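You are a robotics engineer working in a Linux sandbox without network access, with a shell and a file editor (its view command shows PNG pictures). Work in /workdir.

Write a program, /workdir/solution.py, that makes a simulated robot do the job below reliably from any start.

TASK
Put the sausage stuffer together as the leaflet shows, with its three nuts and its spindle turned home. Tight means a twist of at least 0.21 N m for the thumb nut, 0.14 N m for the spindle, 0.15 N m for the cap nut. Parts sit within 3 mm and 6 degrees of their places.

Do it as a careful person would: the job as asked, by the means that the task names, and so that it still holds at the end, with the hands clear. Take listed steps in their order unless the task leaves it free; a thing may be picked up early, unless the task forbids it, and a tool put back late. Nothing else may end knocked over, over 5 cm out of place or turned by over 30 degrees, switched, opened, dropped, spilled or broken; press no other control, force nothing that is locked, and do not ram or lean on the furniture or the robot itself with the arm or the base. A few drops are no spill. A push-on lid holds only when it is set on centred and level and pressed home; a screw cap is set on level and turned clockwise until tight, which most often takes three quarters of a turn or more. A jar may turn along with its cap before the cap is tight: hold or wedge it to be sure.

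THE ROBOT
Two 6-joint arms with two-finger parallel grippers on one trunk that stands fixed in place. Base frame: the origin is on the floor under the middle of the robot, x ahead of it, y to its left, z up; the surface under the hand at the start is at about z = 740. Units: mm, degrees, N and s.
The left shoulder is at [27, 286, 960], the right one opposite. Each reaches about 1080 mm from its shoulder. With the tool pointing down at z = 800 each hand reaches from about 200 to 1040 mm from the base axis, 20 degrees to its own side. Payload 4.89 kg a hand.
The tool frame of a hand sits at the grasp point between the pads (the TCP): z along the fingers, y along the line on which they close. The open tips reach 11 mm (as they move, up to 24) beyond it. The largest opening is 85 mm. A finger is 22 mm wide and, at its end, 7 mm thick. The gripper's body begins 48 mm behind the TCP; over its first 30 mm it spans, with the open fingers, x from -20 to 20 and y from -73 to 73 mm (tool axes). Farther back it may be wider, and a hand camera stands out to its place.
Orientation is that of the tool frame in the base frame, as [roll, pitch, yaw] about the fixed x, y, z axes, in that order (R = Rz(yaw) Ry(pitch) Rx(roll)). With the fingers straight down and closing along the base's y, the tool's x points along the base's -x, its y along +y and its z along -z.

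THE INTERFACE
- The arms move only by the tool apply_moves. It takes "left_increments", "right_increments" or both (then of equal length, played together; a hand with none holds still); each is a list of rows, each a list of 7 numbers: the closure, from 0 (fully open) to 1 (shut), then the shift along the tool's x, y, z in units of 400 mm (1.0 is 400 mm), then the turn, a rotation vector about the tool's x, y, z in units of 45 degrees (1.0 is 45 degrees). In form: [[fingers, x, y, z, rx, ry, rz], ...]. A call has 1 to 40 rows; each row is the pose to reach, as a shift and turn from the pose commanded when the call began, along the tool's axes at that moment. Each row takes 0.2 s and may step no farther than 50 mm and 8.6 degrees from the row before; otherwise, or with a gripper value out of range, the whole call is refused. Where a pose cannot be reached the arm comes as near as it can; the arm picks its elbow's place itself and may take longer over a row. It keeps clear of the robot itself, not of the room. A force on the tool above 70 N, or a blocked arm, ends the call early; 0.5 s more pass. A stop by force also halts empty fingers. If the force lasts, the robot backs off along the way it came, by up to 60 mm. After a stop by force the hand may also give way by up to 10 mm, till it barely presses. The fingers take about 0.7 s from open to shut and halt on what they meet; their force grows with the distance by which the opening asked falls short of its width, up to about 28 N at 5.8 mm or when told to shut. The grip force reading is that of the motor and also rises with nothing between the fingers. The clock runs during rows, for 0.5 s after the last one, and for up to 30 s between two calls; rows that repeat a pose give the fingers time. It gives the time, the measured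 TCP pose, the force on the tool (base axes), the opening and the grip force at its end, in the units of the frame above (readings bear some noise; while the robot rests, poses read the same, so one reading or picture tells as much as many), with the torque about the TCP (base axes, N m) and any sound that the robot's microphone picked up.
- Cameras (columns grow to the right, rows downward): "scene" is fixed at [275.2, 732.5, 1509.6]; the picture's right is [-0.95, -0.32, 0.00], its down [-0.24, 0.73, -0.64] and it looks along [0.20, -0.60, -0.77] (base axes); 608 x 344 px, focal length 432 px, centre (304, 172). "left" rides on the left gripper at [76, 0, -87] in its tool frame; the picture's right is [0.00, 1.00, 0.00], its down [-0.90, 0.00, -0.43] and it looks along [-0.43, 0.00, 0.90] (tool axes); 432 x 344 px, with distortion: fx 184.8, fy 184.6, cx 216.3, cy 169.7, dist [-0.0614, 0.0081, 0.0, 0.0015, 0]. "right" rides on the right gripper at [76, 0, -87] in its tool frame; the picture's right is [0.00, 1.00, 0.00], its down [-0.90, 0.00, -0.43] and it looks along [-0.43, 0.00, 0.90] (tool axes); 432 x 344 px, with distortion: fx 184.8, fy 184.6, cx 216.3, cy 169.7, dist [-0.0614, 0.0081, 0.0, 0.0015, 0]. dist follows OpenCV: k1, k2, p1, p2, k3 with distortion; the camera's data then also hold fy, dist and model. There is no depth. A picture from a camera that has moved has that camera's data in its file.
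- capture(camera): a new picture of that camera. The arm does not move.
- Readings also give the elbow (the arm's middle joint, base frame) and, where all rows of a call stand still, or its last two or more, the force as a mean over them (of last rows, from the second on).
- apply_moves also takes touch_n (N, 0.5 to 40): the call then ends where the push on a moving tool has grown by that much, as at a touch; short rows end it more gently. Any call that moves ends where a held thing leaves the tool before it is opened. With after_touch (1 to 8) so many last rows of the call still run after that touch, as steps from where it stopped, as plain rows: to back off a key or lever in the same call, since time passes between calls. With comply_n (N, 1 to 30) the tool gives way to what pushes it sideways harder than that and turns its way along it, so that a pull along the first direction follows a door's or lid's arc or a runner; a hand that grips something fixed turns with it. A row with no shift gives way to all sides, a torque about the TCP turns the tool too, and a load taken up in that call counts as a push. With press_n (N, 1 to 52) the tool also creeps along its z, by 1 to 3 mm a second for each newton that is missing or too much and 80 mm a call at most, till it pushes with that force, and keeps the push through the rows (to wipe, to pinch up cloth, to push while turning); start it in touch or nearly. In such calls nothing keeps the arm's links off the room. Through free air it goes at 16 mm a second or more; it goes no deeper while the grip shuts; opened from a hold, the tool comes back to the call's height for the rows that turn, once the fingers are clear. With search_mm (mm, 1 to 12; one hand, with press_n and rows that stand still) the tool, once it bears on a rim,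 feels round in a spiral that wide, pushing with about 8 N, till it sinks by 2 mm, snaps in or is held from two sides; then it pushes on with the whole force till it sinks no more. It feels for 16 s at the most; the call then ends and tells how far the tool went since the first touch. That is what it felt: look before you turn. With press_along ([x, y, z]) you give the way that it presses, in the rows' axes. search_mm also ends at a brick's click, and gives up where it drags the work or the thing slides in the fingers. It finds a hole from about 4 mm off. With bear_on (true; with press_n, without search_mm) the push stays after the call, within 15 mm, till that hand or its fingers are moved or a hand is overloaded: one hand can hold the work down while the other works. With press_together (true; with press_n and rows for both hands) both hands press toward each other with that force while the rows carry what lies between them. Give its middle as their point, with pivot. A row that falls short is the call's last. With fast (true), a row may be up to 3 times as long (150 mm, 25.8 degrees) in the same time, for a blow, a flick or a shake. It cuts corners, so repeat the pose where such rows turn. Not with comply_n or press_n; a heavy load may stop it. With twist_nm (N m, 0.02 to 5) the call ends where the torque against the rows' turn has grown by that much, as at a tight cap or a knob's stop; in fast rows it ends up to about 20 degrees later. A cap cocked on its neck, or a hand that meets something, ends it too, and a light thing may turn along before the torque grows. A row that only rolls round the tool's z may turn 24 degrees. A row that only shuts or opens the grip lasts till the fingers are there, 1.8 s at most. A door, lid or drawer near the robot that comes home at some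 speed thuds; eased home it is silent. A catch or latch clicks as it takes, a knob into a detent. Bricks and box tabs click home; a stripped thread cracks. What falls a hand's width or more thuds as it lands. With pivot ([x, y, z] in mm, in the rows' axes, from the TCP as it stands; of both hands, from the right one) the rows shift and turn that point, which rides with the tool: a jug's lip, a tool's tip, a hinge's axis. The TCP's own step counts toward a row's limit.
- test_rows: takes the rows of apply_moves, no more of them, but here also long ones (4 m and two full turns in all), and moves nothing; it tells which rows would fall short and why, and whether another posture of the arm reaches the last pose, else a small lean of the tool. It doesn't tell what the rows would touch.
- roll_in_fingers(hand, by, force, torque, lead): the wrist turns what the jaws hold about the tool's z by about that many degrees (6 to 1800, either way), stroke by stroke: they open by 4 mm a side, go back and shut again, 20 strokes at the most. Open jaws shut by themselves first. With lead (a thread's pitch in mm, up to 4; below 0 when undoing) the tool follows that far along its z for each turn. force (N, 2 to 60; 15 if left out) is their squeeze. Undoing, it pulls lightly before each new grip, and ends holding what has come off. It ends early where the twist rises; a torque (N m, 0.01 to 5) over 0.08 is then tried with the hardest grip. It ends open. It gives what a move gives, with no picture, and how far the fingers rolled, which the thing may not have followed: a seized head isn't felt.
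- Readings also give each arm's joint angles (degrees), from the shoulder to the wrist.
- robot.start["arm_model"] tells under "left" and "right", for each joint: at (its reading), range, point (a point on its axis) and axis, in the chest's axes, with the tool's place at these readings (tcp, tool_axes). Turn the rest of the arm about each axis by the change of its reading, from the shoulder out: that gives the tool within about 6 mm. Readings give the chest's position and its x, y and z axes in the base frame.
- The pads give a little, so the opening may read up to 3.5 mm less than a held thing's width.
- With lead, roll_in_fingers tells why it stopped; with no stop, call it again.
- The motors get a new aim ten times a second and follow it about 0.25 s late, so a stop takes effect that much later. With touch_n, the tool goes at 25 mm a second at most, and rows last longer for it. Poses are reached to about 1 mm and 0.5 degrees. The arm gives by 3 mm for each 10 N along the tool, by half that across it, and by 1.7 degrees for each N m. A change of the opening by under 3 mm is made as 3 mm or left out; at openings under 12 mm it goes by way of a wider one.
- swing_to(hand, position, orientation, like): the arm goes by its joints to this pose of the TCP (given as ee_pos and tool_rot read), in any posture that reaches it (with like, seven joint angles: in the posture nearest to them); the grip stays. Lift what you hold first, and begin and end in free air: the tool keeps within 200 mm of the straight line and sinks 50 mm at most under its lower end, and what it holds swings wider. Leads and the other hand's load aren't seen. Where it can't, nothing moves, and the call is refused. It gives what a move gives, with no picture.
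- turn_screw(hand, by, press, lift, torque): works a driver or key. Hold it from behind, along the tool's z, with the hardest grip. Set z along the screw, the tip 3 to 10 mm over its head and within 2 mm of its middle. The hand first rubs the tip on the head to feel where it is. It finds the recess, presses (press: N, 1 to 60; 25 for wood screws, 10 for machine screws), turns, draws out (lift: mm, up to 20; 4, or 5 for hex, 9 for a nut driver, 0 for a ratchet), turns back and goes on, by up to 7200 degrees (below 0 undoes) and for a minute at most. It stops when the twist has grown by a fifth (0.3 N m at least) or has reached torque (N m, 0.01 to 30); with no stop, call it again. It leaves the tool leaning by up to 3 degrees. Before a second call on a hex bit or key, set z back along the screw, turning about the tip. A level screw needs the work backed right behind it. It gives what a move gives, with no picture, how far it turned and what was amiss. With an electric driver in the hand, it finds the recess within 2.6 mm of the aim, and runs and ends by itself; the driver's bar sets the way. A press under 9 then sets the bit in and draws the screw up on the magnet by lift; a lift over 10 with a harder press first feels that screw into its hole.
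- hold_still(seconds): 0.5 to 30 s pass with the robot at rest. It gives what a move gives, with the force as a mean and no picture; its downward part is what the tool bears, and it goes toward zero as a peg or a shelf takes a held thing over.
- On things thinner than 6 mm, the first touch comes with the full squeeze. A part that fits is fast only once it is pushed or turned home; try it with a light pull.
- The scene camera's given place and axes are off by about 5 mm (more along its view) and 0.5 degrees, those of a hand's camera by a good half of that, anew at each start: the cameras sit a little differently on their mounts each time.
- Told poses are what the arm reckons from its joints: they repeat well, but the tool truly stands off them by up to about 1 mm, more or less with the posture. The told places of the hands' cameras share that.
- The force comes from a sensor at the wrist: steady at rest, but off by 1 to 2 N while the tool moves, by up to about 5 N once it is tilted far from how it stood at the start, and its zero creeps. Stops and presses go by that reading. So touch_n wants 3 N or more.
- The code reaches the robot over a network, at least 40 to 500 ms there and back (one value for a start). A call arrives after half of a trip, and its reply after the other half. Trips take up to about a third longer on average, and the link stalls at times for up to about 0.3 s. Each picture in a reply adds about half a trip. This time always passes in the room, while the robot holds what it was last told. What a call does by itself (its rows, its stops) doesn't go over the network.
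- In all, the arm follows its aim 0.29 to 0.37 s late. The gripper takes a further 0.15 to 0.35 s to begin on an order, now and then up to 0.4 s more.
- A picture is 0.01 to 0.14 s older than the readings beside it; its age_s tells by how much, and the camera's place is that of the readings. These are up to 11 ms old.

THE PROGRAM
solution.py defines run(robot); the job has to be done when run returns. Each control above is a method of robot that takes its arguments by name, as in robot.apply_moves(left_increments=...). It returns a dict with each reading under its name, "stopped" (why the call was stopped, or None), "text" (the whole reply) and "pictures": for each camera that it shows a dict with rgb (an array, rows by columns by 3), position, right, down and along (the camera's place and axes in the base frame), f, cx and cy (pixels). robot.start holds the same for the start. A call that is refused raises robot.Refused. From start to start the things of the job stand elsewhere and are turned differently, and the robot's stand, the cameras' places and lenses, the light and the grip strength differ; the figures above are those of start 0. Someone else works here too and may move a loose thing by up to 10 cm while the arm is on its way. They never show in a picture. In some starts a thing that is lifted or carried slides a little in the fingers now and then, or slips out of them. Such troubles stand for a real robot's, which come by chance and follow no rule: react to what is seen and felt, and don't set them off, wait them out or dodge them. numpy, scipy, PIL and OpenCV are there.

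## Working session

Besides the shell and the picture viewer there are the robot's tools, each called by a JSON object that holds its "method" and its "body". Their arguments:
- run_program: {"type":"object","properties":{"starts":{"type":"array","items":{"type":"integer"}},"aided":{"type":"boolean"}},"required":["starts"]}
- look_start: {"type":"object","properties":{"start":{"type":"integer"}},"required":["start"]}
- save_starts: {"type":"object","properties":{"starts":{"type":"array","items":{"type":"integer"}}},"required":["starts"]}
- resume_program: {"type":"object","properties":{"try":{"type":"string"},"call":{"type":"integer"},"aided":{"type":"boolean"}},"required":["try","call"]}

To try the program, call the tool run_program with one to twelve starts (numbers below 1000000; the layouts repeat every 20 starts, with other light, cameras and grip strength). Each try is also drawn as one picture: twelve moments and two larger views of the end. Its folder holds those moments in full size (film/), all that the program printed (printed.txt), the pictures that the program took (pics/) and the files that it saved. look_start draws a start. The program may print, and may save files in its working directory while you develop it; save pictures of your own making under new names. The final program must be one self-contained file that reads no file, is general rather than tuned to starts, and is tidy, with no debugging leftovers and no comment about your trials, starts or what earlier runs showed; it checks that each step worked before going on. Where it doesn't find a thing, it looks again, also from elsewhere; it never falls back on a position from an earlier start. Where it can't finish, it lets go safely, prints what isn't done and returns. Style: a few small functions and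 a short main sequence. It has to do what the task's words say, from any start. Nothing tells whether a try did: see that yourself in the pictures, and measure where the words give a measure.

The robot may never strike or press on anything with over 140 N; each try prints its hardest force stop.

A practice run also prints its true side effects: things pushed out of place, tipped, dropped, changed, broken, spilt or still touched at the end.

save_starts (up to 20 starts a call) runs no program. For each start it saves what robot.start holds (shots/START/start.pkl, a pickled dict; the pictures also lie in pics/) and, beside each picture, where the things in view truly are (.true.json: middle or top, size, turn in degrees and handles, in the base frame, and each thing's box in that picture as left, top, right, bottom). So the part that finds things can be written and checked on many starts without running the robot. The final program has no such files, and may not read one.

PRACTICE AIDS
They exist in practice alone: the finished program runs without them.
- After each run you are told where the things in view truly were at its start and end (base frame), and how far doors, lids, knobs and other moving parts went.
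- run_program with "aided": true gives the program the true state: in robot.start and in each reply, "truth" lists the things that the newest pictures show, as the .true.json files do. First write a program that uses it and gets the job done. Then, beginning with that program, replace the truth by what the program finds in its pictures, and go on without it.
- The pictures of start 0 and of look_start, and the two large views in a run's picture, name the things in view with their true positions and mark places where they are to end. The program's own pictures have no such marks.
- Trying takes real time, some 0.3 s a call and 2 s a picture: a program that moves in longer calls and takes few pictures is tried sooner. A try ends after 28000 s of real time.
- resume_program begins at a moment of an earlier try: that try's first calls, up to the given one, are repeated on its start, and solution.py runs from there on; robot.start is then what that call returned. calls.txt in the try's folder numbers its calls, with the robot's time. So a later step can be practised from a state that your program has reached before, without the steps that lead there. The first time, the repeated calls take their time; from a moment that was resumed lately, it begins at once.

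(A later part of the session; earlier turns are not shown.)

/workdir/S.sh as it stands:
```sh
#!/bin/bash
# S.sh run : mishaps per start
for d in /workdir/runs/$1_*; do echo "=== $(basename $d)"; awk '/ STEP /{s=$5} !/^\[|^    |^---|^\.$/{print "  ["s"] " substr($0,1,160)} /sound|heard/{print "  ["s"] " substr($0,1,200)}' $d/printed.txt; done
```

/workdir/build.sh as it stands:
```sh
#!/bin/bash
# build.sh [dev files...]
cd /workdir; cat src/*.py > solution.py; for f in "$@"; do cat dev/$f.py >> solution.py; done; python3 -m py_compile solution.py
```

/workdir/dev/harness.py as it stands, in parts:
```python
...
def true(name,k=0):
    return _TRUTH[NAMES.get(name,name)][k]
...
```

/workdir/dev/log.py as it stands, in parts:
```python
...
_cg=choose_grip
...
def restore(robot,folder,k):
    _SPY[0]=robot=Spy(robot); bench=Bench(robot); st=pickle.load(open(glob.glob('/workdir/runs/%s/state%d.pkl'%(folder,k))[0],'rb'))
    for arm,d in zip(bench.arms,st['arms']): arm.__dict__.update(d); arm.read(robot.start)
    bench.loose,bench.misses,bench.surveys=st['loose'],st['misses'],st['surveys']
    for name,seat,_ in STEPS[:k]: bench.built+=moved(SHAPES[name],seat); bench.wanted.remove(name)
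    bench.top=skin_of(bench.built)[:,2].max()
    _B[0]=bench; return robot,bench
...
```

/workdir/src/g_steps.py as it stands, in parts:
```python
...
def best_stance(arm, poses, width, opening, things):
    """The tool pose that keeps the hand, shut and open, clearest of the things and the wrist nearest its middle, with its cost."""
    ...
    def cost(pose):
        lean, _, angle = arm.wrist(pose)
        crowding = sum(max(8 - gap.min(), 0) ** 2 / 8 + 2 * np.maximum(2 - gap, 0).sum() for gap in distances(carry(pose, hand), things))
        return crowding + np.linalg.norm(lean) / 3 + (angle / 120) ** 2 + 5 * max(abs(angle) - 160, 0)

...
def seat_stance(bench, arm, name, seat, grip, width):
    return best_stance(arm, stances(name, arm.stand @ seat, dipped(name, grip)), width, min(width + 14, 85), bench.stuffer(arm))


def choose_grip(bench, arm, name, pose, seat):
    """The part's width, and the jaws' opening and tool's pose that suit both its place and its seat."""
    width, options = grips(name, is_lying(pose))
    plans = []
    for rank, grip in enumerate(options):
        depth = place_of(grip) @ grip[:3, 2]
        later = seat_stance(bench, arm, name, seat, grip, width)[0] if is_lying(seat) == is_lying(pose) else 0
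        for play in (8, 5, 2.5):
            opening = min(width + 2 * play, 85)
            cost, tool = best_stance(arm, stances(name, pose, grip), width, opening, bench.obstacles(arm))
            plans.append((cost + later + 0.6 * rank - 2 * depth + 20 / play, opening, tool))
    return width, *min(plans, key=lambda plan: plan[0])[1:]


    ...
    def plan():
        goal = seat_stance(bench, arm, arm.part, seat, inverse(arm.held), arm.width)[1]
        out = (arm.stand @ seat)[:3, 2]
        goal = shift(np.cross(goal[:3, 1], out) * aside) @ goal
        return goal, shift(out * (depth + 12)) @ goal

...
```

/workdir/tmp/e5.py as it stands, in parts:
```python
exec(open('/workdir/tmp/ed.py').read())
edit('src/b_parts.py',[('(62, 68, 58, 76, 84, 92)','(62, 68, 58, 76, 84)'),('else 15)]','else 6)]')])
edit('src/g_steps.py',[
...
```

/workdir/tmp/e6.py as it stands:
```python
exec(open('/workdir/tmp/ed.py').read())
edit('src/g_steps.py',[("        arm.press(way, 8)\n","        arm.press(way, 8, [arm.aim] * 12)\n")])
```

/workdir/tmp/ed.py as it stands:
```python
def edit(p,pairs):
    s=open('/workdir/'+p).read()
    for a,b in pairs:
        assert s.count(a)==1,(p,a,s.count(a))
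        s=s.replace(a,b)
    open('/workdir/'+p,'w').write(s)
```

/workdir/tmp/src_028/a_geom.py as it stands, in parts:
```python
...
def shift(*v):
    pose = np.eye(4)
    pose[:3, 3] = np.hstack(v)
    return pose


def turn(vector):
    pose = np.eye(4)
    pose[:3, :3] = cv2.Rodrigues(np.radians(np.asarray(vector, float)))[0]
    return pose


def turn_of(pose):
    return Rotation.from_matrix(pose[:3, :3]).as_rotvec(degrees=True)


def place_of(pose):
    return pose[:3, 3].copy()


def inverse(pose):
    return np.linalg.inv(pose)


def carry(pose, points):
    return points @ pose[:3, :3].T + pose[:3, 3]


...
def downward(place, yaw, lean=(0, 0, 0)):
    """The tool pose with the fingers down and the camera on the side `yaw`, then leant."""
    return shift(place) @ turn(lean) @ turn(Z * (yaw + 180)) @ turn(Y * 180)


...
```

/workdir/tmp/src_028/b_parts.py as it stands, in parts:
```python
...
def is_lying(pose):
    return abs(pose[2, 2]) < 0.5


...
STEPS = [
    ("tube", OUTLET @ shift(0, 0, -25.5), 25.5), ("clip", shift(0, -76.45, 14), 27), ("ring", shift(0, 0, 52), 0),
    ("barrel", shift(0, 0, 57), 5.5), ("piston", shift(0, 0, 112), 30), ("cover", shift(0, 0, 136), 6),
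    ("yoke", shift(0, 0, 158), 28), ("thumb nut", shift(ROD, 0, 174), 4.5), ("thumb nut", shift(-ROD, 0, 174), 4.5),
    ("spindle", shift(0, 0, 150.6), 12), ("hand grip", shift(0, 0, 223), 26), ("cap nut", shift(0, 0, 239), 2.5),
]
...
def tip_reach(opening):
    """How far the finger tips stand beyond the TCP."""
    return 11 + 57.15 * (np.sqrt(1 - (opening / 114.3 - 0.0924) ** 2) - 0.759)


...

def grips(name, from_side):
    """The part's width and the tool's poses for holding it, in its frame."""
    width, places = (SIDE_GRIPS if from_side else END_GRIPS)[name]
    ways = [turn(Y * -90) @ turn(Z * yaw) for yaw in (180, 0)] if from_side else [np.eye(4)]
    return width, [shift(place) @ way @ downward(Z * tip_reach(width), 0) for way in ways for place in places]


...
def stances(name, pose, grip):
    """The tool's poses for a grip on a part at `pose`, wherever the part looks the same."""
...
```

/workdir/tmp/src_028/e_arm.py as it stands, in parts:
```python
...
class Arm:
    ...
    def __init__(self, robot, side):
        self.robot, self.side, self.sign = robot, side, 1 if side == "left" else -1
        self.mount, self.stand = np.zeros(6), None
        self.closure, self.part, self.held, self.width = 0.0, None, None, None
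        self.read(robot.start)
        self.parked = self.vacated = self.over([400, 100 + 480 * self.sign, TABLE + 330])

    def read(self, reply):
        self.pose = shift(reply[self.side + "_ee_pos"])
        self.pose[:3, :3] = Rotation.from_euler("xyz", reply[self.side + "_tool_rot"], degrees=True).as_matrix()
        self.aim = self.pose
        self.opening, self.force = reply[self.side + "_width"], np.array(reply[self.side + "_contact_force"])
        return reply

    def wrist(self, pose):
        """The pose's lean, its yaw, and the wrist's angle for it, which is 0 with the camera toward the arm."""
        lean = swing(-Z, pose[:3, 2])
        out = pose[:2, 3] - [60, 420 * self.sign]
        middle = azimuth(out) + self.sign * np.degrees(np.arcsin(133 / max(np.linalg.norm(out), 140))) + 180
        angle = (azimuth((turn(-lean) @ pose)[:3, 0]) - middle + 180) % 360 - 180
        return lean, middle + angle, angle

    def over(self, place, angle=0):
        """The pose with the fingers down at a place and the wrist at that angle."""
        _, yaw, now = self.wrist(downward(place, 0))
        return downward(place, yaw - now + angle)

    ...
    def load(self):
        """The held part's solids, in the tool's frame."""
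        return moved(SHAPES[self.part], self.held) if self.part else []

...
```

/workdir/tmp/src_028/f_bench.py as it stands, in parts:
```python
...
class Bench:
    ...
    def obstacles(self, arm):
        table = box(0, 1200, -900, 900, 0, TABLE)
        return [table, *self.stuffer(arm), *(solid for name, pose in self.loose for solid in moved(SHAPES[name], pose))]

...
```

```bash
cd /workdir; cat > dev/t1.py <<'EOF'
def run(robot):
    robot,bench=restore(robot,'028_start75',8)
    arm=bench.arms[1]; arm.closure=1-45.8/85
    def ok(goal):
        poses=[shift(Z*100)@goal,goal]
        (l0,y0,_),(l1,y1,_)=arm.wrist(arm.aim),arm.wrist(goal)
        poses=[downward(place_of(arm.aim),(y0+y1)/2)]+poses
        steps=[inverse(arm.aim)@p for p in poses]
        rows=[[arm.closure,*map(float,place_of(s)/400),*map(float,turn_of(s)/45)] for s in steps]
        t=robot.test_rows(right_increments=rows)
        return t
    print(ok(arm.over([303,-311,766],0)))
    import re
    for x,y in ((303,-311),(280,-311),(260,-311),(330,-311),(280,-230),(260,-230),(280,-150),(250,-150),(220,-150),(280,-390),(250,-390)):
        out=[]
        for a in range(-150,151,30):
            t=ok(arm.over([x,y,766],a))['text']
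            m=re.findall(r'short by ([\d.]+) mm',t)
            out.append(('B' if 'body' in t else 'x')+m[-1] if m else '.')
        print(x,y,round(np.hypot(x-27,y+286)),out)
EOF
./build.sh harness log t1; python3 - <<'EOF'
import json,glob,numpy as np
rows=[]
for f in sorted(glob.glob('/workdir/shots/*/pics/000_scene.true.json')):
    t=json.load(open(f)); t=t if isinstance(t,list) else t.get('things',t)
    s=f.split('/')[3]
    for o in t:
        c=o.get('centre') or o.get('middle')
        if c is None or 'tray' in o['name'] or o['name'] in('salt shaker',): continue
        for sg in (1,-1):
            rows.append((np.hypot(c[0]-27,c[1]-286*sg),s,o['name'],c))
rows.sort(key=lambda r:r[0])
for r in rows[:25]: print(round(r[0]),r[1:])
EOF
```

```text
277 ('15', 'thumb nut', [303.0, -311.0, 750.0])
293 ('8', 'thumb nut', [285.0, -147.0, 750.0])
294 ('12', 'cap nut', [312.0, -215.0, 752.0])
294 ('14', 'spindle', [261.0, -108.0, 758.0])
294 ('2', 'thumb nut', [319.0, -249.0, 750.0])
296 ('4', 'thumb nut', [292.0, -154.0, 750.0])
300 ('15', 'thumb nut', [318.0, -212.0, 750.0])
305 ('15', 'locking clip', [331.0, 309.0, 773.0])
308 ('16', 'thumb nut', [284.0, -116.0, 750.0])
319 ('2', 'locking clip', [345.0, 260.0, 773.0])
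319 ('12', 'locking clip', [345.0, 314.0, 773.0])
321 ('4', 'thumb nut', [346.0, -250.0, 750.0])
322 ('2', 'thumb nut', [344.0, -345.0, 750.0])
325 ('2', 'piston', [323.0, -153.0, 763.0])
326 ('6', 'thumb nut', [328.0, -161.0, 750.0])
326 ('4', 'locking clip', [345.0, 360.0, 773.0])
329 ('12', 'thumb nut', [356.0, -282.0, 750.0])
330 ('15', 'piston', [320.0, -134.0, 763.0])
333 ('2', 'sealing ring', [345.0, 385.0, 754.0])
337 ('14', 'locking clip', [337.0, 419.0, 773.0])
341 ('8', 'locking clip', [339.0, 424.0, 773.0])
344 ('15', 'sealing ring', [338.0, 434.0, 754.0])
345 ('17', 'thumb nut', [338.0, -137.0, 750.0])
347 ('14', 'thumb nut', [354.0, -170.0, 750.0])
347 ('12', 'sealing ring', [339.0, 439.0, 754.0])
```

{"method": "resume_program", "body": {"try": "028_start75", "call": 344, "aided": true}}

```text
start 75: the program ran to its end; ended at 901 s after 122 calls; force stops 0; side effects: none; picture: runs/030_start75/film.png
truly, at the start (base frame, mm): stuffer stand middle [458.0, 89.0, 833.0], turned -21.0 degrees; sealing ring middle [338.0, 434.0, 754.0], turned -93.0 degrees; filled barrel middle [447.0, 432.0, 786.0], turned -20.0 degrees; piston middle [320.0, -134.0, 763.0], turned -89.0 degrees; barrel cover middle [520.0, -133.0, 755.0], turned 1.0 degrees; yoke middle [463.0, -293.0, 752.0], turned 1.0 degrees; hand grip middle [413.0, -128.0, 752.0], turned -89.0 degrees; stuffing tube middle [487.0, 295.0, 757.0], turned 18.0 degrees; locking clip middle [331.0, 309.0, 773.0], turned -93.0 degrees; thumb nut middle [318.0, -212.0, 750.0], turned 6.0 degrees; thumb nut middle [303.0, -311.0, 750.0], turned -34.0 degrees; spindle middle [433.0, -231.0, 756.0], turned 38.0 degrees; cap nut middle [522.0, -222.0, 752.0], turned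 -89.0 degrees; salt shaker middle [700.0, -670.0, 898.0], turned -90.0 degrees; sausage stuffer leaflet middle [710.0, 192.0, 873.0], turned -88.0 degrees; shaker tray middle [790.0, -740.0, 874.0], turned -90.0 degrees
truly, at the end (base frame, mm): stuffer stand middle [458.0, 89.0, 833.0], turned -21.0 degrees; yoke middle [465.0, 105.0, 906.0], turned -20.0 degrees; hand grip middle [413.0, -128.0, 752.0], turned -89.0 degrees; thumb nut middle [526.0, 82.0, 921.0], turned 11.0 degrees; thumb nut middle [303.0, -311.0, 750.0], turned -34.0 degrees; spindle middle [434.0, -233.0, 756.0], turned -14.0 degrees; cap nut middle [522.0, -222.0, 752.0], turned -89.0 degrees; spindle tray middle [417.0, -202.0, 753.0], turned -89.0 degrees; barrel tray middle [419.0, 370.0, 752.0], turned -93.0 degrees
dy; short by 26.0 mm and 0.0 degrees; no clear posture reaches the last pose from here; it does with the tool turned by [-15.0, 1.0, 0.0] degrees about the base axes)", 'truth': [{'name': 'stuffer stand', 'centre': [458.0, 89.0, 833.0], 'size': [180.0, 155.0, 186.0], 'yaw': -21.0, 'tilt': 0, 'foot_top_z': [740.0, 926.0]}, {'name': 'yoke', 'centre': [465.0, 105.0, 906.0], 'size': [164.0, 30.0, 16.0], 'yaw': -20.0, 'tilt': 0, 'foot_top_z': [898.0, 914.0]}, {'name': 'hand grip', 'centre': [413.0, -128.0, 752.0], 'size': [76.0, 76.0, 16.0], 'yaw': -89.0, 'tilt': 0, 'foot_top_z': [744.0, 760.0]}, {'name': 'thumb nut', 'centre': [526.0, 82.0, 921.0], 'size': [30.0, 30.0, 13.0], 'yaw': 11.0, 'tilt': 0, 'foot_top_z': [914.0, 927.0]}, {'name': 'thumb nut', 'centre': [303.0, -311.0, 750.0], 'size': [30.0, 30.0, 13.0], 'yaw': -34.0, 'tilt': 0, 'foot_top_z': [744.0, 757.0]}, {'name': 'spindle', 'centre': [434.0, -233.0, 756.0], 'size': [28.0, 28.0, 98.0], 'yaw': -14.0, 'tilt': 83, 'foot_top_z':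 [735.0, 778.0]}, {'name': 'cap nut', 'centre': [522.0, -222.0, 752.0], 'size': [27.0, 27.0, 17.0], 'yaw': -89.0, 'tilt': 0, 'foot_top_z': [744.0, 761.0]}, {'name': 'spindle tray', 'centre': [417.0, -202.0, 753.0], 'size': [280.0, 320.0, 26.0], 'yaw': -89.0, 'tilt': 0, 'foot_top_z': [740.0, 766.0]}, {'name': 'barrel tray', 'centre': [419.0, 370.0, 752.0], 'size': [280.0, 320.0, 24.0], 'yaw': -93.0, 'tilt': 0, 'foot_top_z': [740.0, 764.0]}], 'pictures': {}}
303 -311 277 ['B26.0', 'B26.0', 'B26.0', 'B26.0', 'B26.0', 'B26.0', 'B26.0', 'B26.0', 'B26.0', 'x2.0', 'x1.0']
280 -311 254 ['B61.0', 'B61.0', 'B61.0', 'B61.0', 'B61.0', 'B61.0', 'B61.0', 'B61.0', 'B61.0', 'B61.0', 'x3.0']
260 -311 234 ['B81.0', 'B81.0', 'B81.0', 'B81.0', 'B81.0', 'B94.0', 'B81.0', 'B81.0', 'B81.0', 'B81.0', 'x6.0']
330 -311 304 ['.', '.', '.', '.', '.', '.', '.', '.', '.', 'x7.0', 'x4.0']
280 -230 259 ['.', '.', '.', '.', '.', '.', '.', '.', '.', 'x21.0', 'x13.0']
260 -230 240 ['.', '.', '.', '.', '.', '.', '.', '.', '.', 'x23.0', 'x13.0']
280 -150 287 ['.', '.', '.', '.', '.', '.', '.', '.', 'x53.0', 'x38.0', 'x22.0']
250 -150 261 ['.', '.', '.', '.', '.', '.', '.', '.', 'x55.0', 'x39.0', 'x22.0']
220 -150 236 ['.', 'B7.0', '.', '.', '.', '.', 'B4.0', 'B7.0', 'x57.0', 'x41.0', 'x24.0']
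280 -390 274 ['B85.0', 'B85.0', 'B85.0', 'B85.0', 'B85.0', 'B14.0', 'B85.0', 'B85.0', 'B85.0', 'B85.0', 'x10.0']
250 -390 246 ['B11.0', 'B13.0', 'B18.0', 'B13.0', 'B21.0', 'B43.0', 'B48.0', 'B11.0', 'B18.0', 'B19.0', 'x13.0']
```

```bash
cd /workdir; grep -H "left the tool" runs/*/printed.txt | sed -E 's,/printed.txt,,; s, t=\[[^]]*\],,; s,; the commanded.*,,' | cut -c1-200; echo; grep -H "slipped out" runs/*/printed.txt | sed 's,/printed.txt,,'; ls runs | wc -l; cat tmp/t_grip.py
```

```text
runs/019_start4:    #151 apply left {} p=[344.8, 522.1, 867.1] f=[0.8, -0.3, 0.6] w=0.0 :: stopped in row 3 (left hand): the held thing left the tool
runs/019_start7:    #119 apply left {} p=[491.1, 79.1, 834.4] f=[0.5, 0.1, 0.3] w=0.0 :: stopped in row 3 (left hand): the held thing left the tool
runs/026_start43:    #94 apply left {} p=[546.5, 183.7, 885.0] f=[0.4, -0.3, -0.5] w=0.0 :: stopped in row 1 (left hand): the held thing left the tool
runs/026_start51:    #54 apply left {} p=[551.6, 232.1, 941.8] f=[0.5, 0.1, 0.3] w=9.2 :: stopped in row 5 (left hand): the held thing left the tool
runs/028_start79:    #312 apply right {} p=[618.3, 210.4, 967.4] f=[0.7, 1.1, -1.8] w=20.8 :: stopped in row 1 (right hand): the held thing left the tool

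runs/019_start2:the spindle slipped out of the fingers
runs/019_start4:the ring slipped out of the fingers
runs/019_start6:the ring slipped out of the fingers
runs/019_start7:the ring slipped out of the fingers
runs/026_start43:the clip slipped out of the fingers
runs/026_start51:the tube slipped out of the fingers
runs/028_start79:the thumb nut slipped out of the fingers
81
exec(open('/workdir/dev/ds.py').read())
import time
def gaps(p,s): return np.array([30]+[g.min() for g in distances(p,s)])
class R:
    start={s+k:v for s in('left','right') for k,v in (('_ee_pos',[500,0,1000]),('_tool_rot',[180,0,180]),('_width',85),('_contact_force',[0,0,0]))}
def bench_at(run,k,k2=None):
    b=Bench(R); st=pickle.load(open('/workdir/runs/%s/state%d.pkl'%(run,k2 or k),'rb'))
    for arm,d in zip(b.arms,st['arms']): arm.__dict__.update(d)
    b.loose=st['loose']
    for name,seat,_ in STEPS[:k]: b.built+=moved(SHAPES[name],seat); b.wanted.remove(name)
    return b
if __name__=='__main__':
  D=pickle.load(open('/workdir/tmp/all.pkl','rb')); seen=set()
  for f,name,dd,pose,e,tilt in D['rec']:
    run=f.split('/')[0]
    if run<'019' or run[:3] in('020','021','022') or name not in('tube','yoke','spindle') or (run,name) in seen or np.linalg.norm(e)>12: continue
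    seen.add((run,name)); k=[s[0] for s in STEPS].index(name)
    if not os.path.exists('/workdir/runs/%s/state%d.pkl'%(run,max(k,1))): continue
    b=bench_at(run,k,max(k,1)); b.loose=[l for l in b.loose if l[0]!=name]; pose=shift(-e)@pose
    arm=b.arms[name!='tube']; t0=time.time()
    w,o,t=choose_grip(b,arm,name,pose,STEPS[k][1])
    print(run,name,np.round(place_of(inverse(pose)@t@shift(Z*tip_reach(w))),1),'open',o,'angle %.0f lean %.0f'%(arm.wrist(t)[2],np.linalg.norm(arm.wrist(t)[0])),'gaps',np.sort(gaps(carry(t,skin_of(hand_solids(o))),b.obstacles(arm)))[:3].round(1),'%.1fs'%(time.time()-t0))
```

```bash
cd /workdir; cat tmp/ed.py; cat > tmp/e1.py <<'EOF'
exec(open('/workdir/tmp/ed.py').read())
edit('src/b_parts.py',[
('''def grips(name, from_side):
    """The part's width and the tool's poses for holding it, in its frame."""''','''def grips(name, from_side, tilt=0):
    """The part's width and the tool's poses for holding it, in its frame, tilted about the line between the pads."""'''),
('''    return width, [shift(place) @ way @ downward(Z * tip_reach(width), 0) for way in ways for place in places]''',
 '''    tool = downward(Z * 0, 0) @ turn(Y * tilt) @ shift(Z * -tip_reach(width))
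    return width, [shift(place) @ way @ tool for way in ways for place in places]'''),
])
edit('src/e_arm.py',[
('''        self.mount, self.stand = np.zeros(6), None
''','''        self.shoulder = np.array([60, 420 * self.sign, 900])
        self.mount, self.stand = np.zeros(6), None
'''),
('''        out = pose[:2, 3] - [60, 420 * self.sign]
''','''        out = pose[:2, 3] - self.shoulder[:2]
'''),
('''    def over(self, place, angle=0):''','''    def cramp(self, pose):
        """By how much the pose brings the wrist nearer to the shoulder than the elbow can fold."""
        return max(313 - np.linalg.norm(carry(pose, Z * -250) - self.shoulder), 0)

    def over(self, place, angle=0):'''),
])
edit('src/g_steps.py',[
('''(angle / 120) ** 2 + 5 * max(abs(angle) - 160, 0)''','''(angle / 120) ** 2 + 5 * max(abs(angle) - 160, 0) + 5 * arm.cramp(pose)'''),
('''    """The part's width, and the jaws' opening and tool's pose that suit both its place and its seat."""
    width, options = grips(name, is_lying(pose))
    plans = []
    for rank, grip in enumerate(options):
        depth = place_of(grip) @ grip[:3, 2]
        later = seat_stance(bench, arm, name, seat, grip, width)[0] if is_lying(seat) == is_lying(pose) else 0
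        for play in (8, 5, 2.5):
            opening = min(width + 2 * play, 85)
            cost, tool = best_stance(arm, stances(name, pose, grip), width, opening, bench.obstacles(arm))
            plans.append((cost + later + 0.6 * rank - 2 * depth + 20 / play, opening, tool))
    return width, *min(plans, key=lambda plan: plan[0])[1:]
''','''    """The part's width, and the jaws' opening and tool's pose that suit both its place and its seat; tilted if the arm is cramped."""
    plans = []
    for tilt in (0, -15, 15):
        width, options = grips(name, is_lying(pose), tilt)
        for rank, grip in enumerate(options):
            depth = place_of(grip) @ grip[:3, 2]
            later = seat_stance(bench, arm, name, seat, grip, width)[0] if is_lying(seat) == is_lying(pose) else 0
            for play in (8, 5, 2.5):
                opening = min(width + 2 * play, 85)
                cost, tool = best_stance(arm, stances(name, pose, grip), width, opening, bench.obstacles(arm))
                plans.append((cost + later + 0.6 * rank - 2 * depth + 20 / play, opening, tool))
        _, opening, tool = min(plans, key=lambda plan: plan[0])
        if not tilt and not arm.cramp(tool):
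            break
    return width, opening, tool
'''),
])
EOF
python3 tmp/e1.py
cat > dev/t1.py <<'EOF'
def run(robot):
    robot,bench=restore(robot,'028_start75',8)
    arm=bench.arms[1]; arm.closure=1-45.8/85
    import re
    def ok(goal):
        (l0,y0,_),(l1,y1,_)=arm.wrist(arm.aim),arm.wrist(goal)
        poses=[downward(place_of(arm.aim),(y0+y1)/2),shift(Z*100)@goal,goal]
        steps=[inverse(arm.aim)@p for p in poses]
        rows=[[arm.closure,*map(float,place_of(s)/400),*map(float,turn_of(s)/45)] for s in steps]
        t=robot.test_rows(right_increments=rows)['text']
        m=re.findall(r'short by ([\d.]+) mm',t)
        return ('B' if 'body' in t else 'x')+m[-1] if m else '.'
    bench.loose=[]
    for name in ('thumb nut',):
      for x,y in ((303,-311),(290,-340),(280,-390),(330,-420),(345,-420),(320,-345),(260,-230),(250,-120),(300,-420)):
        w,o,t=_cg(bench,arm,name,shift(x,y,744),STEPS[8][1])
        print(x,y,np.round(place_of(t)),'lean',np.round(arm.wrist(t)[0]),'angle %.0f cramp %.0f'%(arm.wrist(t)[2],arm.cramp(t)),ok(t))
    for x,y in ((303,-311),(280,-390)):
      for tilt in (-15,15):
        g=grips('thumb nut',False,tilt)[1][0]
        S=sorted(stances('thumb nut',shift(x,y,744),g)[::5],key=lambda t:arm.wrist(t)[2])
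        print(x,y,tilt,' '.join('%.0f:%.0f%s'%(arm.wrist(t)[2],arm.cramp(t),ok(t)) for t in S if arm.wrist(t)[2]<100))
EOF
./build.sh harness log t1
```

```text
def edit(p,pairs):
    s=open('/workdir/'+p).read()
    for a,b in pairs:
        assert s.count(a)==1,(p,a,s.count(a))
        s=s.replace(a,b)
    open('/workdir/'+p,'w').write(s)
```

{"method": "resume_program", "body": {"try": "028_start75", "call": 344}}

```text
start 75: the program ran to its end; ended at 927 s after 47 calls; force stops 0; side effects: none; picture: runs/031_start75/film.png
truly, at the start (base frame, mm): stuffer stand middle [458.0, 89.0, 833.0], turned -21.0 degrees; sealing ring middle [338.0, 434.0, 754.0], turned -93.0 degrees; filled barrel middle [447.0, 432.0, 786.0], turned -20.0 degrees; piston middle [320.0, -134.0, 763.0], turned -89.0 degrees; barrel cover middle [520.0, -133.0, 755.0], turned 1.0 degrees; yoke middle [463.0, -293.0, 752.0], turned 1.0 degrees; hand grip middle [413.0, -128.0, 752.0], turned -89.0 degrees; stuffing tube middle [487.0, 295.0, 757.0], turned 18.0 degrees; locking clip middle [331.0, 309.0, 773.0], turned -93.0 degrees; thumb nut middle [318.0, -212.0, 750.0], turned 6.0 degrees; thumb nut middle [303.0, -311.0, 750.0], turned -34.0 degrees; spindle middle [433.0, -231.0, 756.0], turned 38.0 degrees; cap nut middle [522.0, -222.0, 752.0], turned -89.0 degrees; salt shaker middle [700.0, -670.0, 898.0], turned -90.0 degrees; sausage stuffer leaflet middle [710.0, 192.0, 873.0], turned -88.0 degrees; shaker tray middle [790.0, -740.0, 874.0], turned -90.0 degrees
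truly, at the end (base frame, mm): stuffer stand middle [458.0, 89.0, 833.0], turned -21.0 degrees; yoke middle [465.0, 105.0, 906.0], turned -20.0 degrees; hand grip middle [413.0, -128.0, 752.0], turned -89.0 degrees; thumb nut middle [526.0, 82.0, 921.0], turned 11.0 degrees; thumb nut middle [303.0, -311.0, 750.0], turned -34.0 degrees; spindle middle [434.0, -233.0, 756.0], turned -14.0 degrees; cap nut middle [522.0, -222.0, 752.0], turned -89.0 degrees; spindle tray middle [417.0, -202.0, 753.0], turned -89.0 degrees; barrel tray middle [419.0, 370.0, 752.0], turned -93.0 degrees
303 -311 [ 309. -312.  770.] lean [ 2. 15. -0.] angle -0 cramp 0 .
290 -340 [ 296. -341.  770.] lean [ 3. 15. -0.] angle 2 cramp 0 .
280 -390 [ 286. -390.  770.] lean [ 0. 15. -0.] angle 28 cramp 0 .
330 -420 [ 335. -423.  770.] lean [ 7. 13. -0.] angle -0 cramp 0 .
345 -420 [ 345. -420.  775.] lean [-0. -0.  0.] angle -2 cramp 2 .
320 -345 [ 326. -346.  770.] lean [ 3. 15. -0.] angle 1 cramp 0 .
260 -230 [ 266. -229.  770.] lean [-3. 15.  0.] angle -3 cramp 0 .
250 -120 [ 250. -120.  771.] lean [ 0. -0.  0.] angle 0 cramp 0 .
300 -420 [ 305. -424.  770.] lean [ 9. 12. -0.] angle -2 cramp 0 .
303 -311 -15 -174:0. -145:0. -116:0. -86:0. -55:22B26.0 -25:56B99.0 6:81B4.0 37:88B5.0 67:73B97.0 97:43B53.0
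303 -311 15 -174:81B5.0 -143:88B4.0 -113:73B97.0 -83:43B53.0 -53:9. -24:0. 6:0. 35:0. 64:0. 94:0.
280 -390 -15 -152:0. -123:3. -93:20B14.0 -63:46B75.0 -32:79B21.0 -1:108B41.0 30:124B50.0 61:119B54.0 91:95B47.0
280 -390 15 -150:124B52.0 -119:119B47.0 -89:95B31.0 -59:63B68.0 -30:32B24.0 -1:10. 28:0. 57:3. 87:20B14.0
```

```bash
cd /workdir; cat > dev/t1.py <<'EOF'
_grips=grips
def grips(name,from_side,tilt=0):
    forced=sys._getframe(1).f_code.co_name=='choose_grip' and name not in('ring','barrel') and np.linalg.norm(_B[0].arms[0].stand[:2,3]-[465,105])>6
    return _grips(name,from_side,(tilt or 15) if forced else tilt)
EOF
./build.sh harness log t1
```

```text
(no output)
```

{"method": "run_program", "body": {"starts": [55,82,84], "aided": true}}

```text
start 55: the program ran to its end; ended at 1973 s after 608 calls; force stops 0; side effects: none; picture: runs/032_start55/film.png
truly, at the start (base frame, mm): stuffer stand middle [458.0, 89.0, 833.0], turned -21.0 degrees; sealing ring middle [338.0, 434.0, 754.0], turned -93.0 degrees; filled barrel middle [447.0, 432.0, 786.0], turned -20.0 degrees; piston middle [320.0, -134.0, 763.0], turned -89.0 degrees; barrel cover middle [520.0, -133.0, 755.0], turned 1.0 degrees; yoke middle [463.0, -293.0, 752.0], turned 1.0 degrees; hand grip middle [413.0, -128.0, 752.0], turned -89.0 degrees; stuffing tube middle [487.0, 295.0, 757.0], turned 18.0 degrees; locking clip middle [331.0, 309.0, 773.0], turned -93.0 degrees; thumb nut middle [318.0, -212.0, 750.0], turned 6.0 degrees; thumb nut middle [303.0, -311.0, 750.0], turned -34.0 degrees; spindle middle [433.0, -232.0, 756.0], turned 38.0 degrees; cap nut middle [522.0, -222.0, 752.0], turned -89.0 degrees; sausage stuffer leaflet middle [710.0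, 191.0, 873.0], turned -88.0 degrees; spindle tray middle [416.0, -202.0, 753.0], turned -89.0 degrees; salt shaker middle [700.0, -670.0, 898.0], turned -90.0 degrees
truly, at the end (base frame, mm): stuffer stand middle [458.0, 89.0, 833.0], turned -21.0 degrees; filled barrel middle [464.0, 105.0, 839.0], turned -65.0 degrees; barrel cover middle [464.0, 104.0, 887.0], turned 23.0 degrees; yoke middle [464.0, 105.0, 906.0], turned -21.0 degrees; hand grip middle [464.0, 105.0, 971.0], turned -72.0 degrees; stuffing tube middle [431.0, 15.0, 771.0], turned -20.0 degrees; locking clip middle [437.0, 33.0, 783.0], turned 159.0 degrees; thumb nut middle [526.0, 82.0, 921.0], turned -6.0 degrees; thumb nut middle [403.0, 129.0, 921.0], turned 62.0 degrees; spindle middle [464.0, 105.0, 940.0], turned -77.0 degrees; spindle tray middle [416.0, -202.0, 753.0], turned -89.0 degrees; barrel tray middle [419.0, 369.0, 752.0], turned -93.0 degrees
--------------------------------------------------------------------------------------------------------------------------------------------------------------------------------------------------------------------------------------------------------------------------------------------------------------------------------------------------------------------------------------------------------------------------------------------------------------------------------------------------------------------------------------------------------------------------------------------------------------------------------------------------------------------------------------------------------------------------------------------------------------------------------------------------------------------------------------------------------------------------------------------------------------------------------------------------------------------------------------------------------------------------------------------------------------------------------------------------------------------------------------------------------------------------------------------------------------------------------------------------------------------------------------------------------------------------------------------------------------------------------------------------------------------------------------------------------------------------------------------------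-------------------------------------------------------------------------------------------------------------------------------------------------------------------------------------------------------------------------------------------------------------------------------------------------------------------------------------------------------------------------------------------------------------------------------------------------------------------------------------------------------------------------------------------------------------------------------------------------------------------------------------------------------------------------------------------------------------------------------------------------------------------------------------------------------------------------------------------------------------------------------------------------------------------------------------------------------------------------------------------------------------------------------------------------------------------------------------------------

start 82: the program ran to its end; ended at 2104 s after 593 calls; force stops 0; side effects: none; picture: runs/032_start82/film.png
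truly, at the start (base frame, mm): stuffer stand middle [436.0, 59.0, 833.0], turned 24.0 degrees; sealing ring middle [345.0, 385.0, 754.0], turned -90.0 degrees; filled barrel middle [500.0, 385.0, 786.0], turned -90.0 degrees; piston middle [323.0, -153.0, 763.0], turned -87.0 degrees; barrel cover middle [513.0, -144.0, 755.0], turned -87.0 degrees; yoke middle [472.0, -307.0, 752.0], turned 4.0 degrees; hand grip middle [416.0, -144.0, 752.0], turned -87.0 degrees; stuffing tube middle [495.0, 239.0, 757.0], turned -148.0 degrees; locking clip middle [345.0, 260.0, 773.0], turned -90.0 degrees; thumb nut middle [319.0, -249.0, 750.0], turned -87.0 degrees; thumb nut middle [344.0, -345.0, 750.0], turned 168.0 degrees; spindle middle [412.0, -255.0, 756.0], turned -100.0 degrees; cap nut middle [567.0, -226.0, 752.0], turned 138.0 degrees; sausage stuffer leaflet middle [723.0, 6.0, 873.0], turned -86.0 degrees; spindle tray middle [422.0, -218.0, 753.0], turned -87.0 degrees; salt shaker middle [700.0, -720.0, 898.0], turned -90.0 degrees
truly, at the end (base frame, mm): stuffer stand middle [436.0, 59.0, 833.0], turned 24.0 degrees; filled barrel middle [428.0, 76.0, 839.0], turned -131.0 degrees; barrel cover middle [428.0, 75.0, 887.0], turned -63.0 degrees; yoke middle [429.0, 76.0, 906.0], turned 24.0 degrees; hand grip middle [429.0, 75.0, 971.0], turned -68.0 degrees; stuffing tube middle [468.0, -13.0, 771.0], turned 26.0 degrees; locking clip middle [460.0, 5.0, 783.0], turned 24.0 degrees; thumb nut middle [489.0, 102.0, 921.0], turned -73.0 degrees; thumb nut middle [368.0, 48.0, 921.0], turned 103.0 degrees; spindle middle [429.0, 76.0, 940.0], turned -86.0 degrees; cap nut middle [429.0, 76.0, 988.0], turned 92.0 degrees; spindle tray middle [421.0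, -218.0, 753.0], turned -87.0 degrees; barrel tray middle [430.0, 325.0, 752.0], turned -90.0 degrees
-----------------------------------------------------------------------------------------------------------------------------------------------------------------------------------------------------------------------------------------------------------------------------------------------------------------------------------------------------------------------------------------------------------------------------------------------------------------------------------------------------------------------------------------------------------------------------------------------------------------------------------------------------------------------------------------------------------------------------------------------------------------------------------------------------------------------------------------------------------------------------------------------------------------------------------------------------------------------------------------------------------------------------------------------------------------------------------------------------------------------------------------------------------------------------------------------------------------------------------------------------------------------------------------------------------------------------------------------------------------------------------------------------------------------------------------------------------------------------------------------------------------------------------------------------------------------------------------------------------------------------------------------------------------------------------------------------------------------------------------------------------------------------------------------------------------------------------------------------------------------------------------------------------------------------------------------------------------------------------------------------------------------------------------------------------------------------------------------------------------------------------------------------------------------------------------------------------------------------------------------------------------------------------------------------------------------------------------------------------------------------------------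----------------------------------------------------------------------------------------------------------------------------------------------------------------------------------------------------------

start 84: the program ran to its end; ended at 1700 s after 484 calls; force stops 0; side effects: none; picture: runs/032_start84/film.png
truly, at the start (base frame, mm): stuffer stand middle [463.0, 136.0, 833.0], turned 21.0 degrees; sealing ring middle [345.0, 485.0, 754.0], turned -90.0 degrees; filled barrel middle [502.0, 446.0, 786.0], turned 63.0 degrees; piston middle [335.0, -66.0, 763.0], turned -92.0 degrees; barrel cover middle [524.0, -76.0, 755.0], turned -92.0 degrees; yoke middle [468.0, -234.0, 752.0], turned -2.0 degrees; hand grip middle [428.0, -66.0, 752.0], turned -92.0 degrees; stuffing tube middle [476.0, 302.0, 761.0], turned 53.0 degrees; locking clip middle [345.0, 360.0, 773.0], turned -90.0 degrees; thumb nut middle [292.0, -154.0, 750.0], turned -179.0 degrees; thumb nut middle [346.0, -250.0, 750.0], turned 14.0 degrees; spindle middle [359.0, -142.0, 756.0], turned 143.0 degrees; cap nut middle [558.0, -159.0, 752.0], turned 6.0 degrees; sausage stuffer leaflet middle [722.0, 179.0, 873.0], turned -93.0 degrees; spindle tray middle [427.0, -140.0, 753.0], turned -92.0 degrees
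truly, at the end (base frame, mm): stuffer stand middle [463.0, 136.0, 833.0], turned 21.0 degrees; filled barrel middle [457.0, 152.0, 839.0], turned 23.0 degrees; barrel cover middle [457.0, 152.0, 887.0], turned -68.0 degrees; yoke middle [456.0, 152.0, 906.0], turned 21.0 degrees; hand grip middle [456.0, 153.0, 971.0], turned -81.0 degrees; stuffing tube middle [491.0, 63.0, 771.0], turned 21.0 degrees; locking clip middle [483.0, 81.0, 783.0], turned -158.0 degrees; thumb nut middle [518.0, 176.0, 921.0], turned -158.0 degrees; thumb nut middle [395.0, 129.0, 921.0], turned -26.0 degrees; spindle middle [456.0, 152.0, 940.0], turned -62.0 degrees; cap nut middle [456.0, 152.0, 988.0], turned 49.0 degrees; barrel tray middle [430.0, 425.0, 752.0], turned -90.0 degrees; spindle tray middle [427.0, -140.0, 753.0], turned -92.0 degrees
-------------------------------------------------------------------------------------------------------------------------------------------------------------------------------------------------------------------------------------------------------------------------------------------------------------------------------------------------------------------------------------------------------------------------------------------------------------------------------------------------------------------------------------------------------------------------------------------------------------------------------------------------------------------------------------------------------------------------------------------------------------------------------------------------------------------------------------------------------------------------------------------------------------------------------------------------------------------------------------------------------------------------------------------------------------------------------------------------------------------------------------------------------------------------------------------------------------------------------------------------------------------------------------------------------------------------------------------------------------------------------------------------------------------------------------------------------------------------------------------------------------------------------------------------------------------------------------------------------------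--------------------------------------------------------------------------------------------------------------------------------------------------------------------------------------------------------------------------------------------------------------------------------------------------------------------------------------------------------------------------------------------------------------------------------------------------------------------------------------------------------------------------------------------------------------------------------------------------------------------------------------------------------------------------------------------------------------------------------------------------------------------------------------------------------------------------------------------------------------------------------------------------------------------------------------------------------------------------------------
```

```bash
cd /workdir; ./S.sh 032; grep -h "  grip " runs/032_start55/printed.txt | cut -c1-150; grep -n "STEP 11" -A70 runs/032_start55/printed.txt | grep -v "^[0-9]*-\.$\|------" | cut -c1-260
```

```text
=== 032_start55
  [ring] something is in the left hand's way
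  [ring] something is in the left hand's way
  [thumb] the thumb nut slipped out of the fingers
  [cap] The sausage stuffer is put together.
=== 032_start82
  [spindle] the spindle doesn't go into its seat
  [cap] The sausage stuffer is put together.
=== 032_start84
  [cap] The sausage stuffer is put together.
[45 116s]   grip tube [ 5.  0. 84.] open 34 angle -68 lean 6 gaps [3.  4.6 8.6]
[75 186s]   grip clip [ 0. -0. 42.] open 21 angle 82 lean 0 gaps [28.2 30.  42.2]
[105 250s]   grip ring [-34.2   7.3  -4.5] open 27 angle -49 lean 0 gaps [1.6 4.1 8.1]
[151 383s]   grip ring [-34.2   7.3  -4.5] open 27 angle -49 lean 0 gaps [1.6 4.1 8.1]
[197 520s]   grip ring [-34.8   3.7   0.8] open 27 angle -44 lean 0 gaps [5.6 9.3 9.4]
[226 600s]   grip barrel [-0.  0. 55.] open 85 angle 2 lean 0 gaps [30.  52.4 57.2]
[260 674s]   grip piston [ 0.  0. 20.] open 38 angle 2 lean 0 gaps [21.4 25.4 30. ]
[290 734s]   grip cover [-0.  0. 12.] open 55.7 angle 0 lean 0 gaps [14.8 18.8 29.3]
[319 792s]   grip yoke [ 0. -0.  3.] open 46 angle 2 lean 0 gaps [ 5.   9.  10.7]
[346 845s]   grip thumb nut [-0.  0.  3.] open 45.8 angle -3 lean 0 gaps [ 5.  9. 30.]
[395 970s]   grip thumb nut [-0.  0.  3.] open 45.8 angle -3 lean 0 gaps [ 5.  9. 30.]
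[431 1183s]   grip thumb nut [-0.  0.  7.] open 45.8 angle -81 lean 15 gaps [ 6.1  8.4 10.1]
[472 1411s]   grip spindle [ 7.  0. 24.] open 29 angle -151 lean 6 gaps [2.8 2.8 6.8]
[533 1686s]   grip hand grip [-0.  0.  2.] open 85 angle 1 lean 0 gaps [5.8 8.5 9.8]
[562 1750s]   grip cap nut [-0. -0.  4.] open 42.6 angle -2 lean 0 gaps [ 5.7  9.7 30. ]
215:[554 1729s] STEP 11 cap nut
216-[562 1750s]   recognise cap nut 0.37 [ 522. -222.  744.] [0. 0. 1.] err[-0.1 -0.2  0.7] tilt0 | 0.01 [ 522. -227.  744.] [0. 0. 1.] err[ 0.5 -5.2  0.1] tilt0
217-[562 1750s]   fit settle cap nut q0.78 d [0. 0. 0.] [0.  0.  0.1] err[-0.1 -0.2  0.5] tilt0 2
218-[562 1750s]   grip cap nut [-0. -0.  4.] open 42.6 angle -2 lean 0 gaps [ 5.7  9.7 30. ]
219-[569 1767s]   fit grasp cap nut q0.76 d [-0.8  0.1 -0.1] [-0. -0. -0.] err[-0.8 -0.1  0.4] tilt0 1
220-[570 1769s]   width cap nut 26.6
221-[574 1776s]   held cap nut q0.70 [-2.9 -0.   4.8] [ 0.   1.1 -0. ] err[ 2.1  2.1 -4.8] tilt1 (was [-0.2  0.2  0. ])
222-[574 1776s]   fit stand_in_place stand q0.61 d [-0.2 -0.2  0. ] [0.  0.  0.3] err[ 0.2 -0.3  0. ] tilt0 1
223-[579 1783s]   held cap nut q0.70 [-1.2 -0.   1.3] [-0.  -0.5  0. ] err[ 3.3  2.5 -6. ] tilt1 (was [ 2.4  1.8 -4.7])
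224-    #580 apply right {'touch_n': 5} p=[462.2, 104.3, 1017.0] f=[0.6, 1.2, 1.7] t=[-0.19, 0.1, 0.01] w=26.6 :: stopped in row 1 (right hand): touch
225-[580 1785s]   push_in True left [-0.  -0.9  2.2] angle -2 gap 18.6
226-    #581 apply right {'press_n': 4} p=[463.3, 108.5, 1017.1] f=[1.0, -0.1, 3.6] t=[-0.17, 0.1, 0.01] w=26.6 :: 
227-[586 1796s]   held cap nut q0.77 [ 0.3  0.1 -0.6] [-0.  -0.3  0. ] err[ 2.4  1.6 -3.7] tilt2 (was [ 2.8  1.8 -4.3])
228-[586 1796s]   fit stand_in_place stand q0.60 d [-0.3  0.2  0. ] [0.  0.  0.4] err[0.1 0.1 0. ] tilt0 1
229-[591 1804s]   held cap nut q0.73 [ 3.6 -0.2 -4.2] [-0.  -0.5 -0. ] err[-0.   0.1 -0.5] tilt2 (was [ 2.8  2.6 -4.6])
230-[596 1809s]   held cap nut q0.80 [ 0.2 -0.1 -0.2] [ 0.   1.3 -0. ] err[-0.2 -0.6 -0.4] tilt1 (was [-0.2 -0.5 -0.6])
231-    #597 apply right {'touch_n': 5} p=[465.1, 105.6, 1014.8] f=[0.4, 1.2, 1.4] t=[-0.22, 0.1, -0.01] w=26.6 :: stopped in row 1 (right hand): touch
232-[597 1811s]   push_in True left [-0.   0.4  0.3] angle -2 gap 15.1
233-    #598 apply right {'press_n': 4} p=[464.5, 104.6, 1014.4] f=[0.8, 0.4, 3.8] t=[-0.17, 0.39, 0.01] w=26.6 :: 
234-    #599 apply right {'touch_n': 4} p=[464.7, 104.6, 1014.4] f=[0.0, 1.0, 0.1] t=[-0.21, 0.17, -0.01] w=26.6 :: stopped in row 1 (right hand): touch
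235-    #602 roll_ right {'hand': 'right', 'by': 1800, 'lead': 1.25, 'torque': 0.21} p=[464.7, 105.7, 1012.1] f=[0.4, 1.6, 1.1] t=[-0.24, 0.05, -0.01] w=40.7 :: fingers rolled: 1050.0 | strokes: 7
236-    #605 roll_ right {'hand': 'right', 'by': 1800, 'lead': 1.25, 'torque': 0.21} p=[464.5, 105.0, 1008.1] f=[0.5, 1.1, 0.1] t=[-0.17, 0.06, -0.01] w=40.0 :: fingers rolled: 996.0 | strokes: 8 | stopped: the twist at the wrist rose to the torque asked for
237-[607 1968s]   fit find_at_seat cap nut q0.73 d [-0.6 -0.3  2.2] [-0.5  0.3  0. ] err[-0.1  0.1  1.7] tilt0 1
238-[607 1968s] DONE cap nut err[ 0.5  0.3 -0.5] tilt0
239-The sausage stuffer is put together.
```

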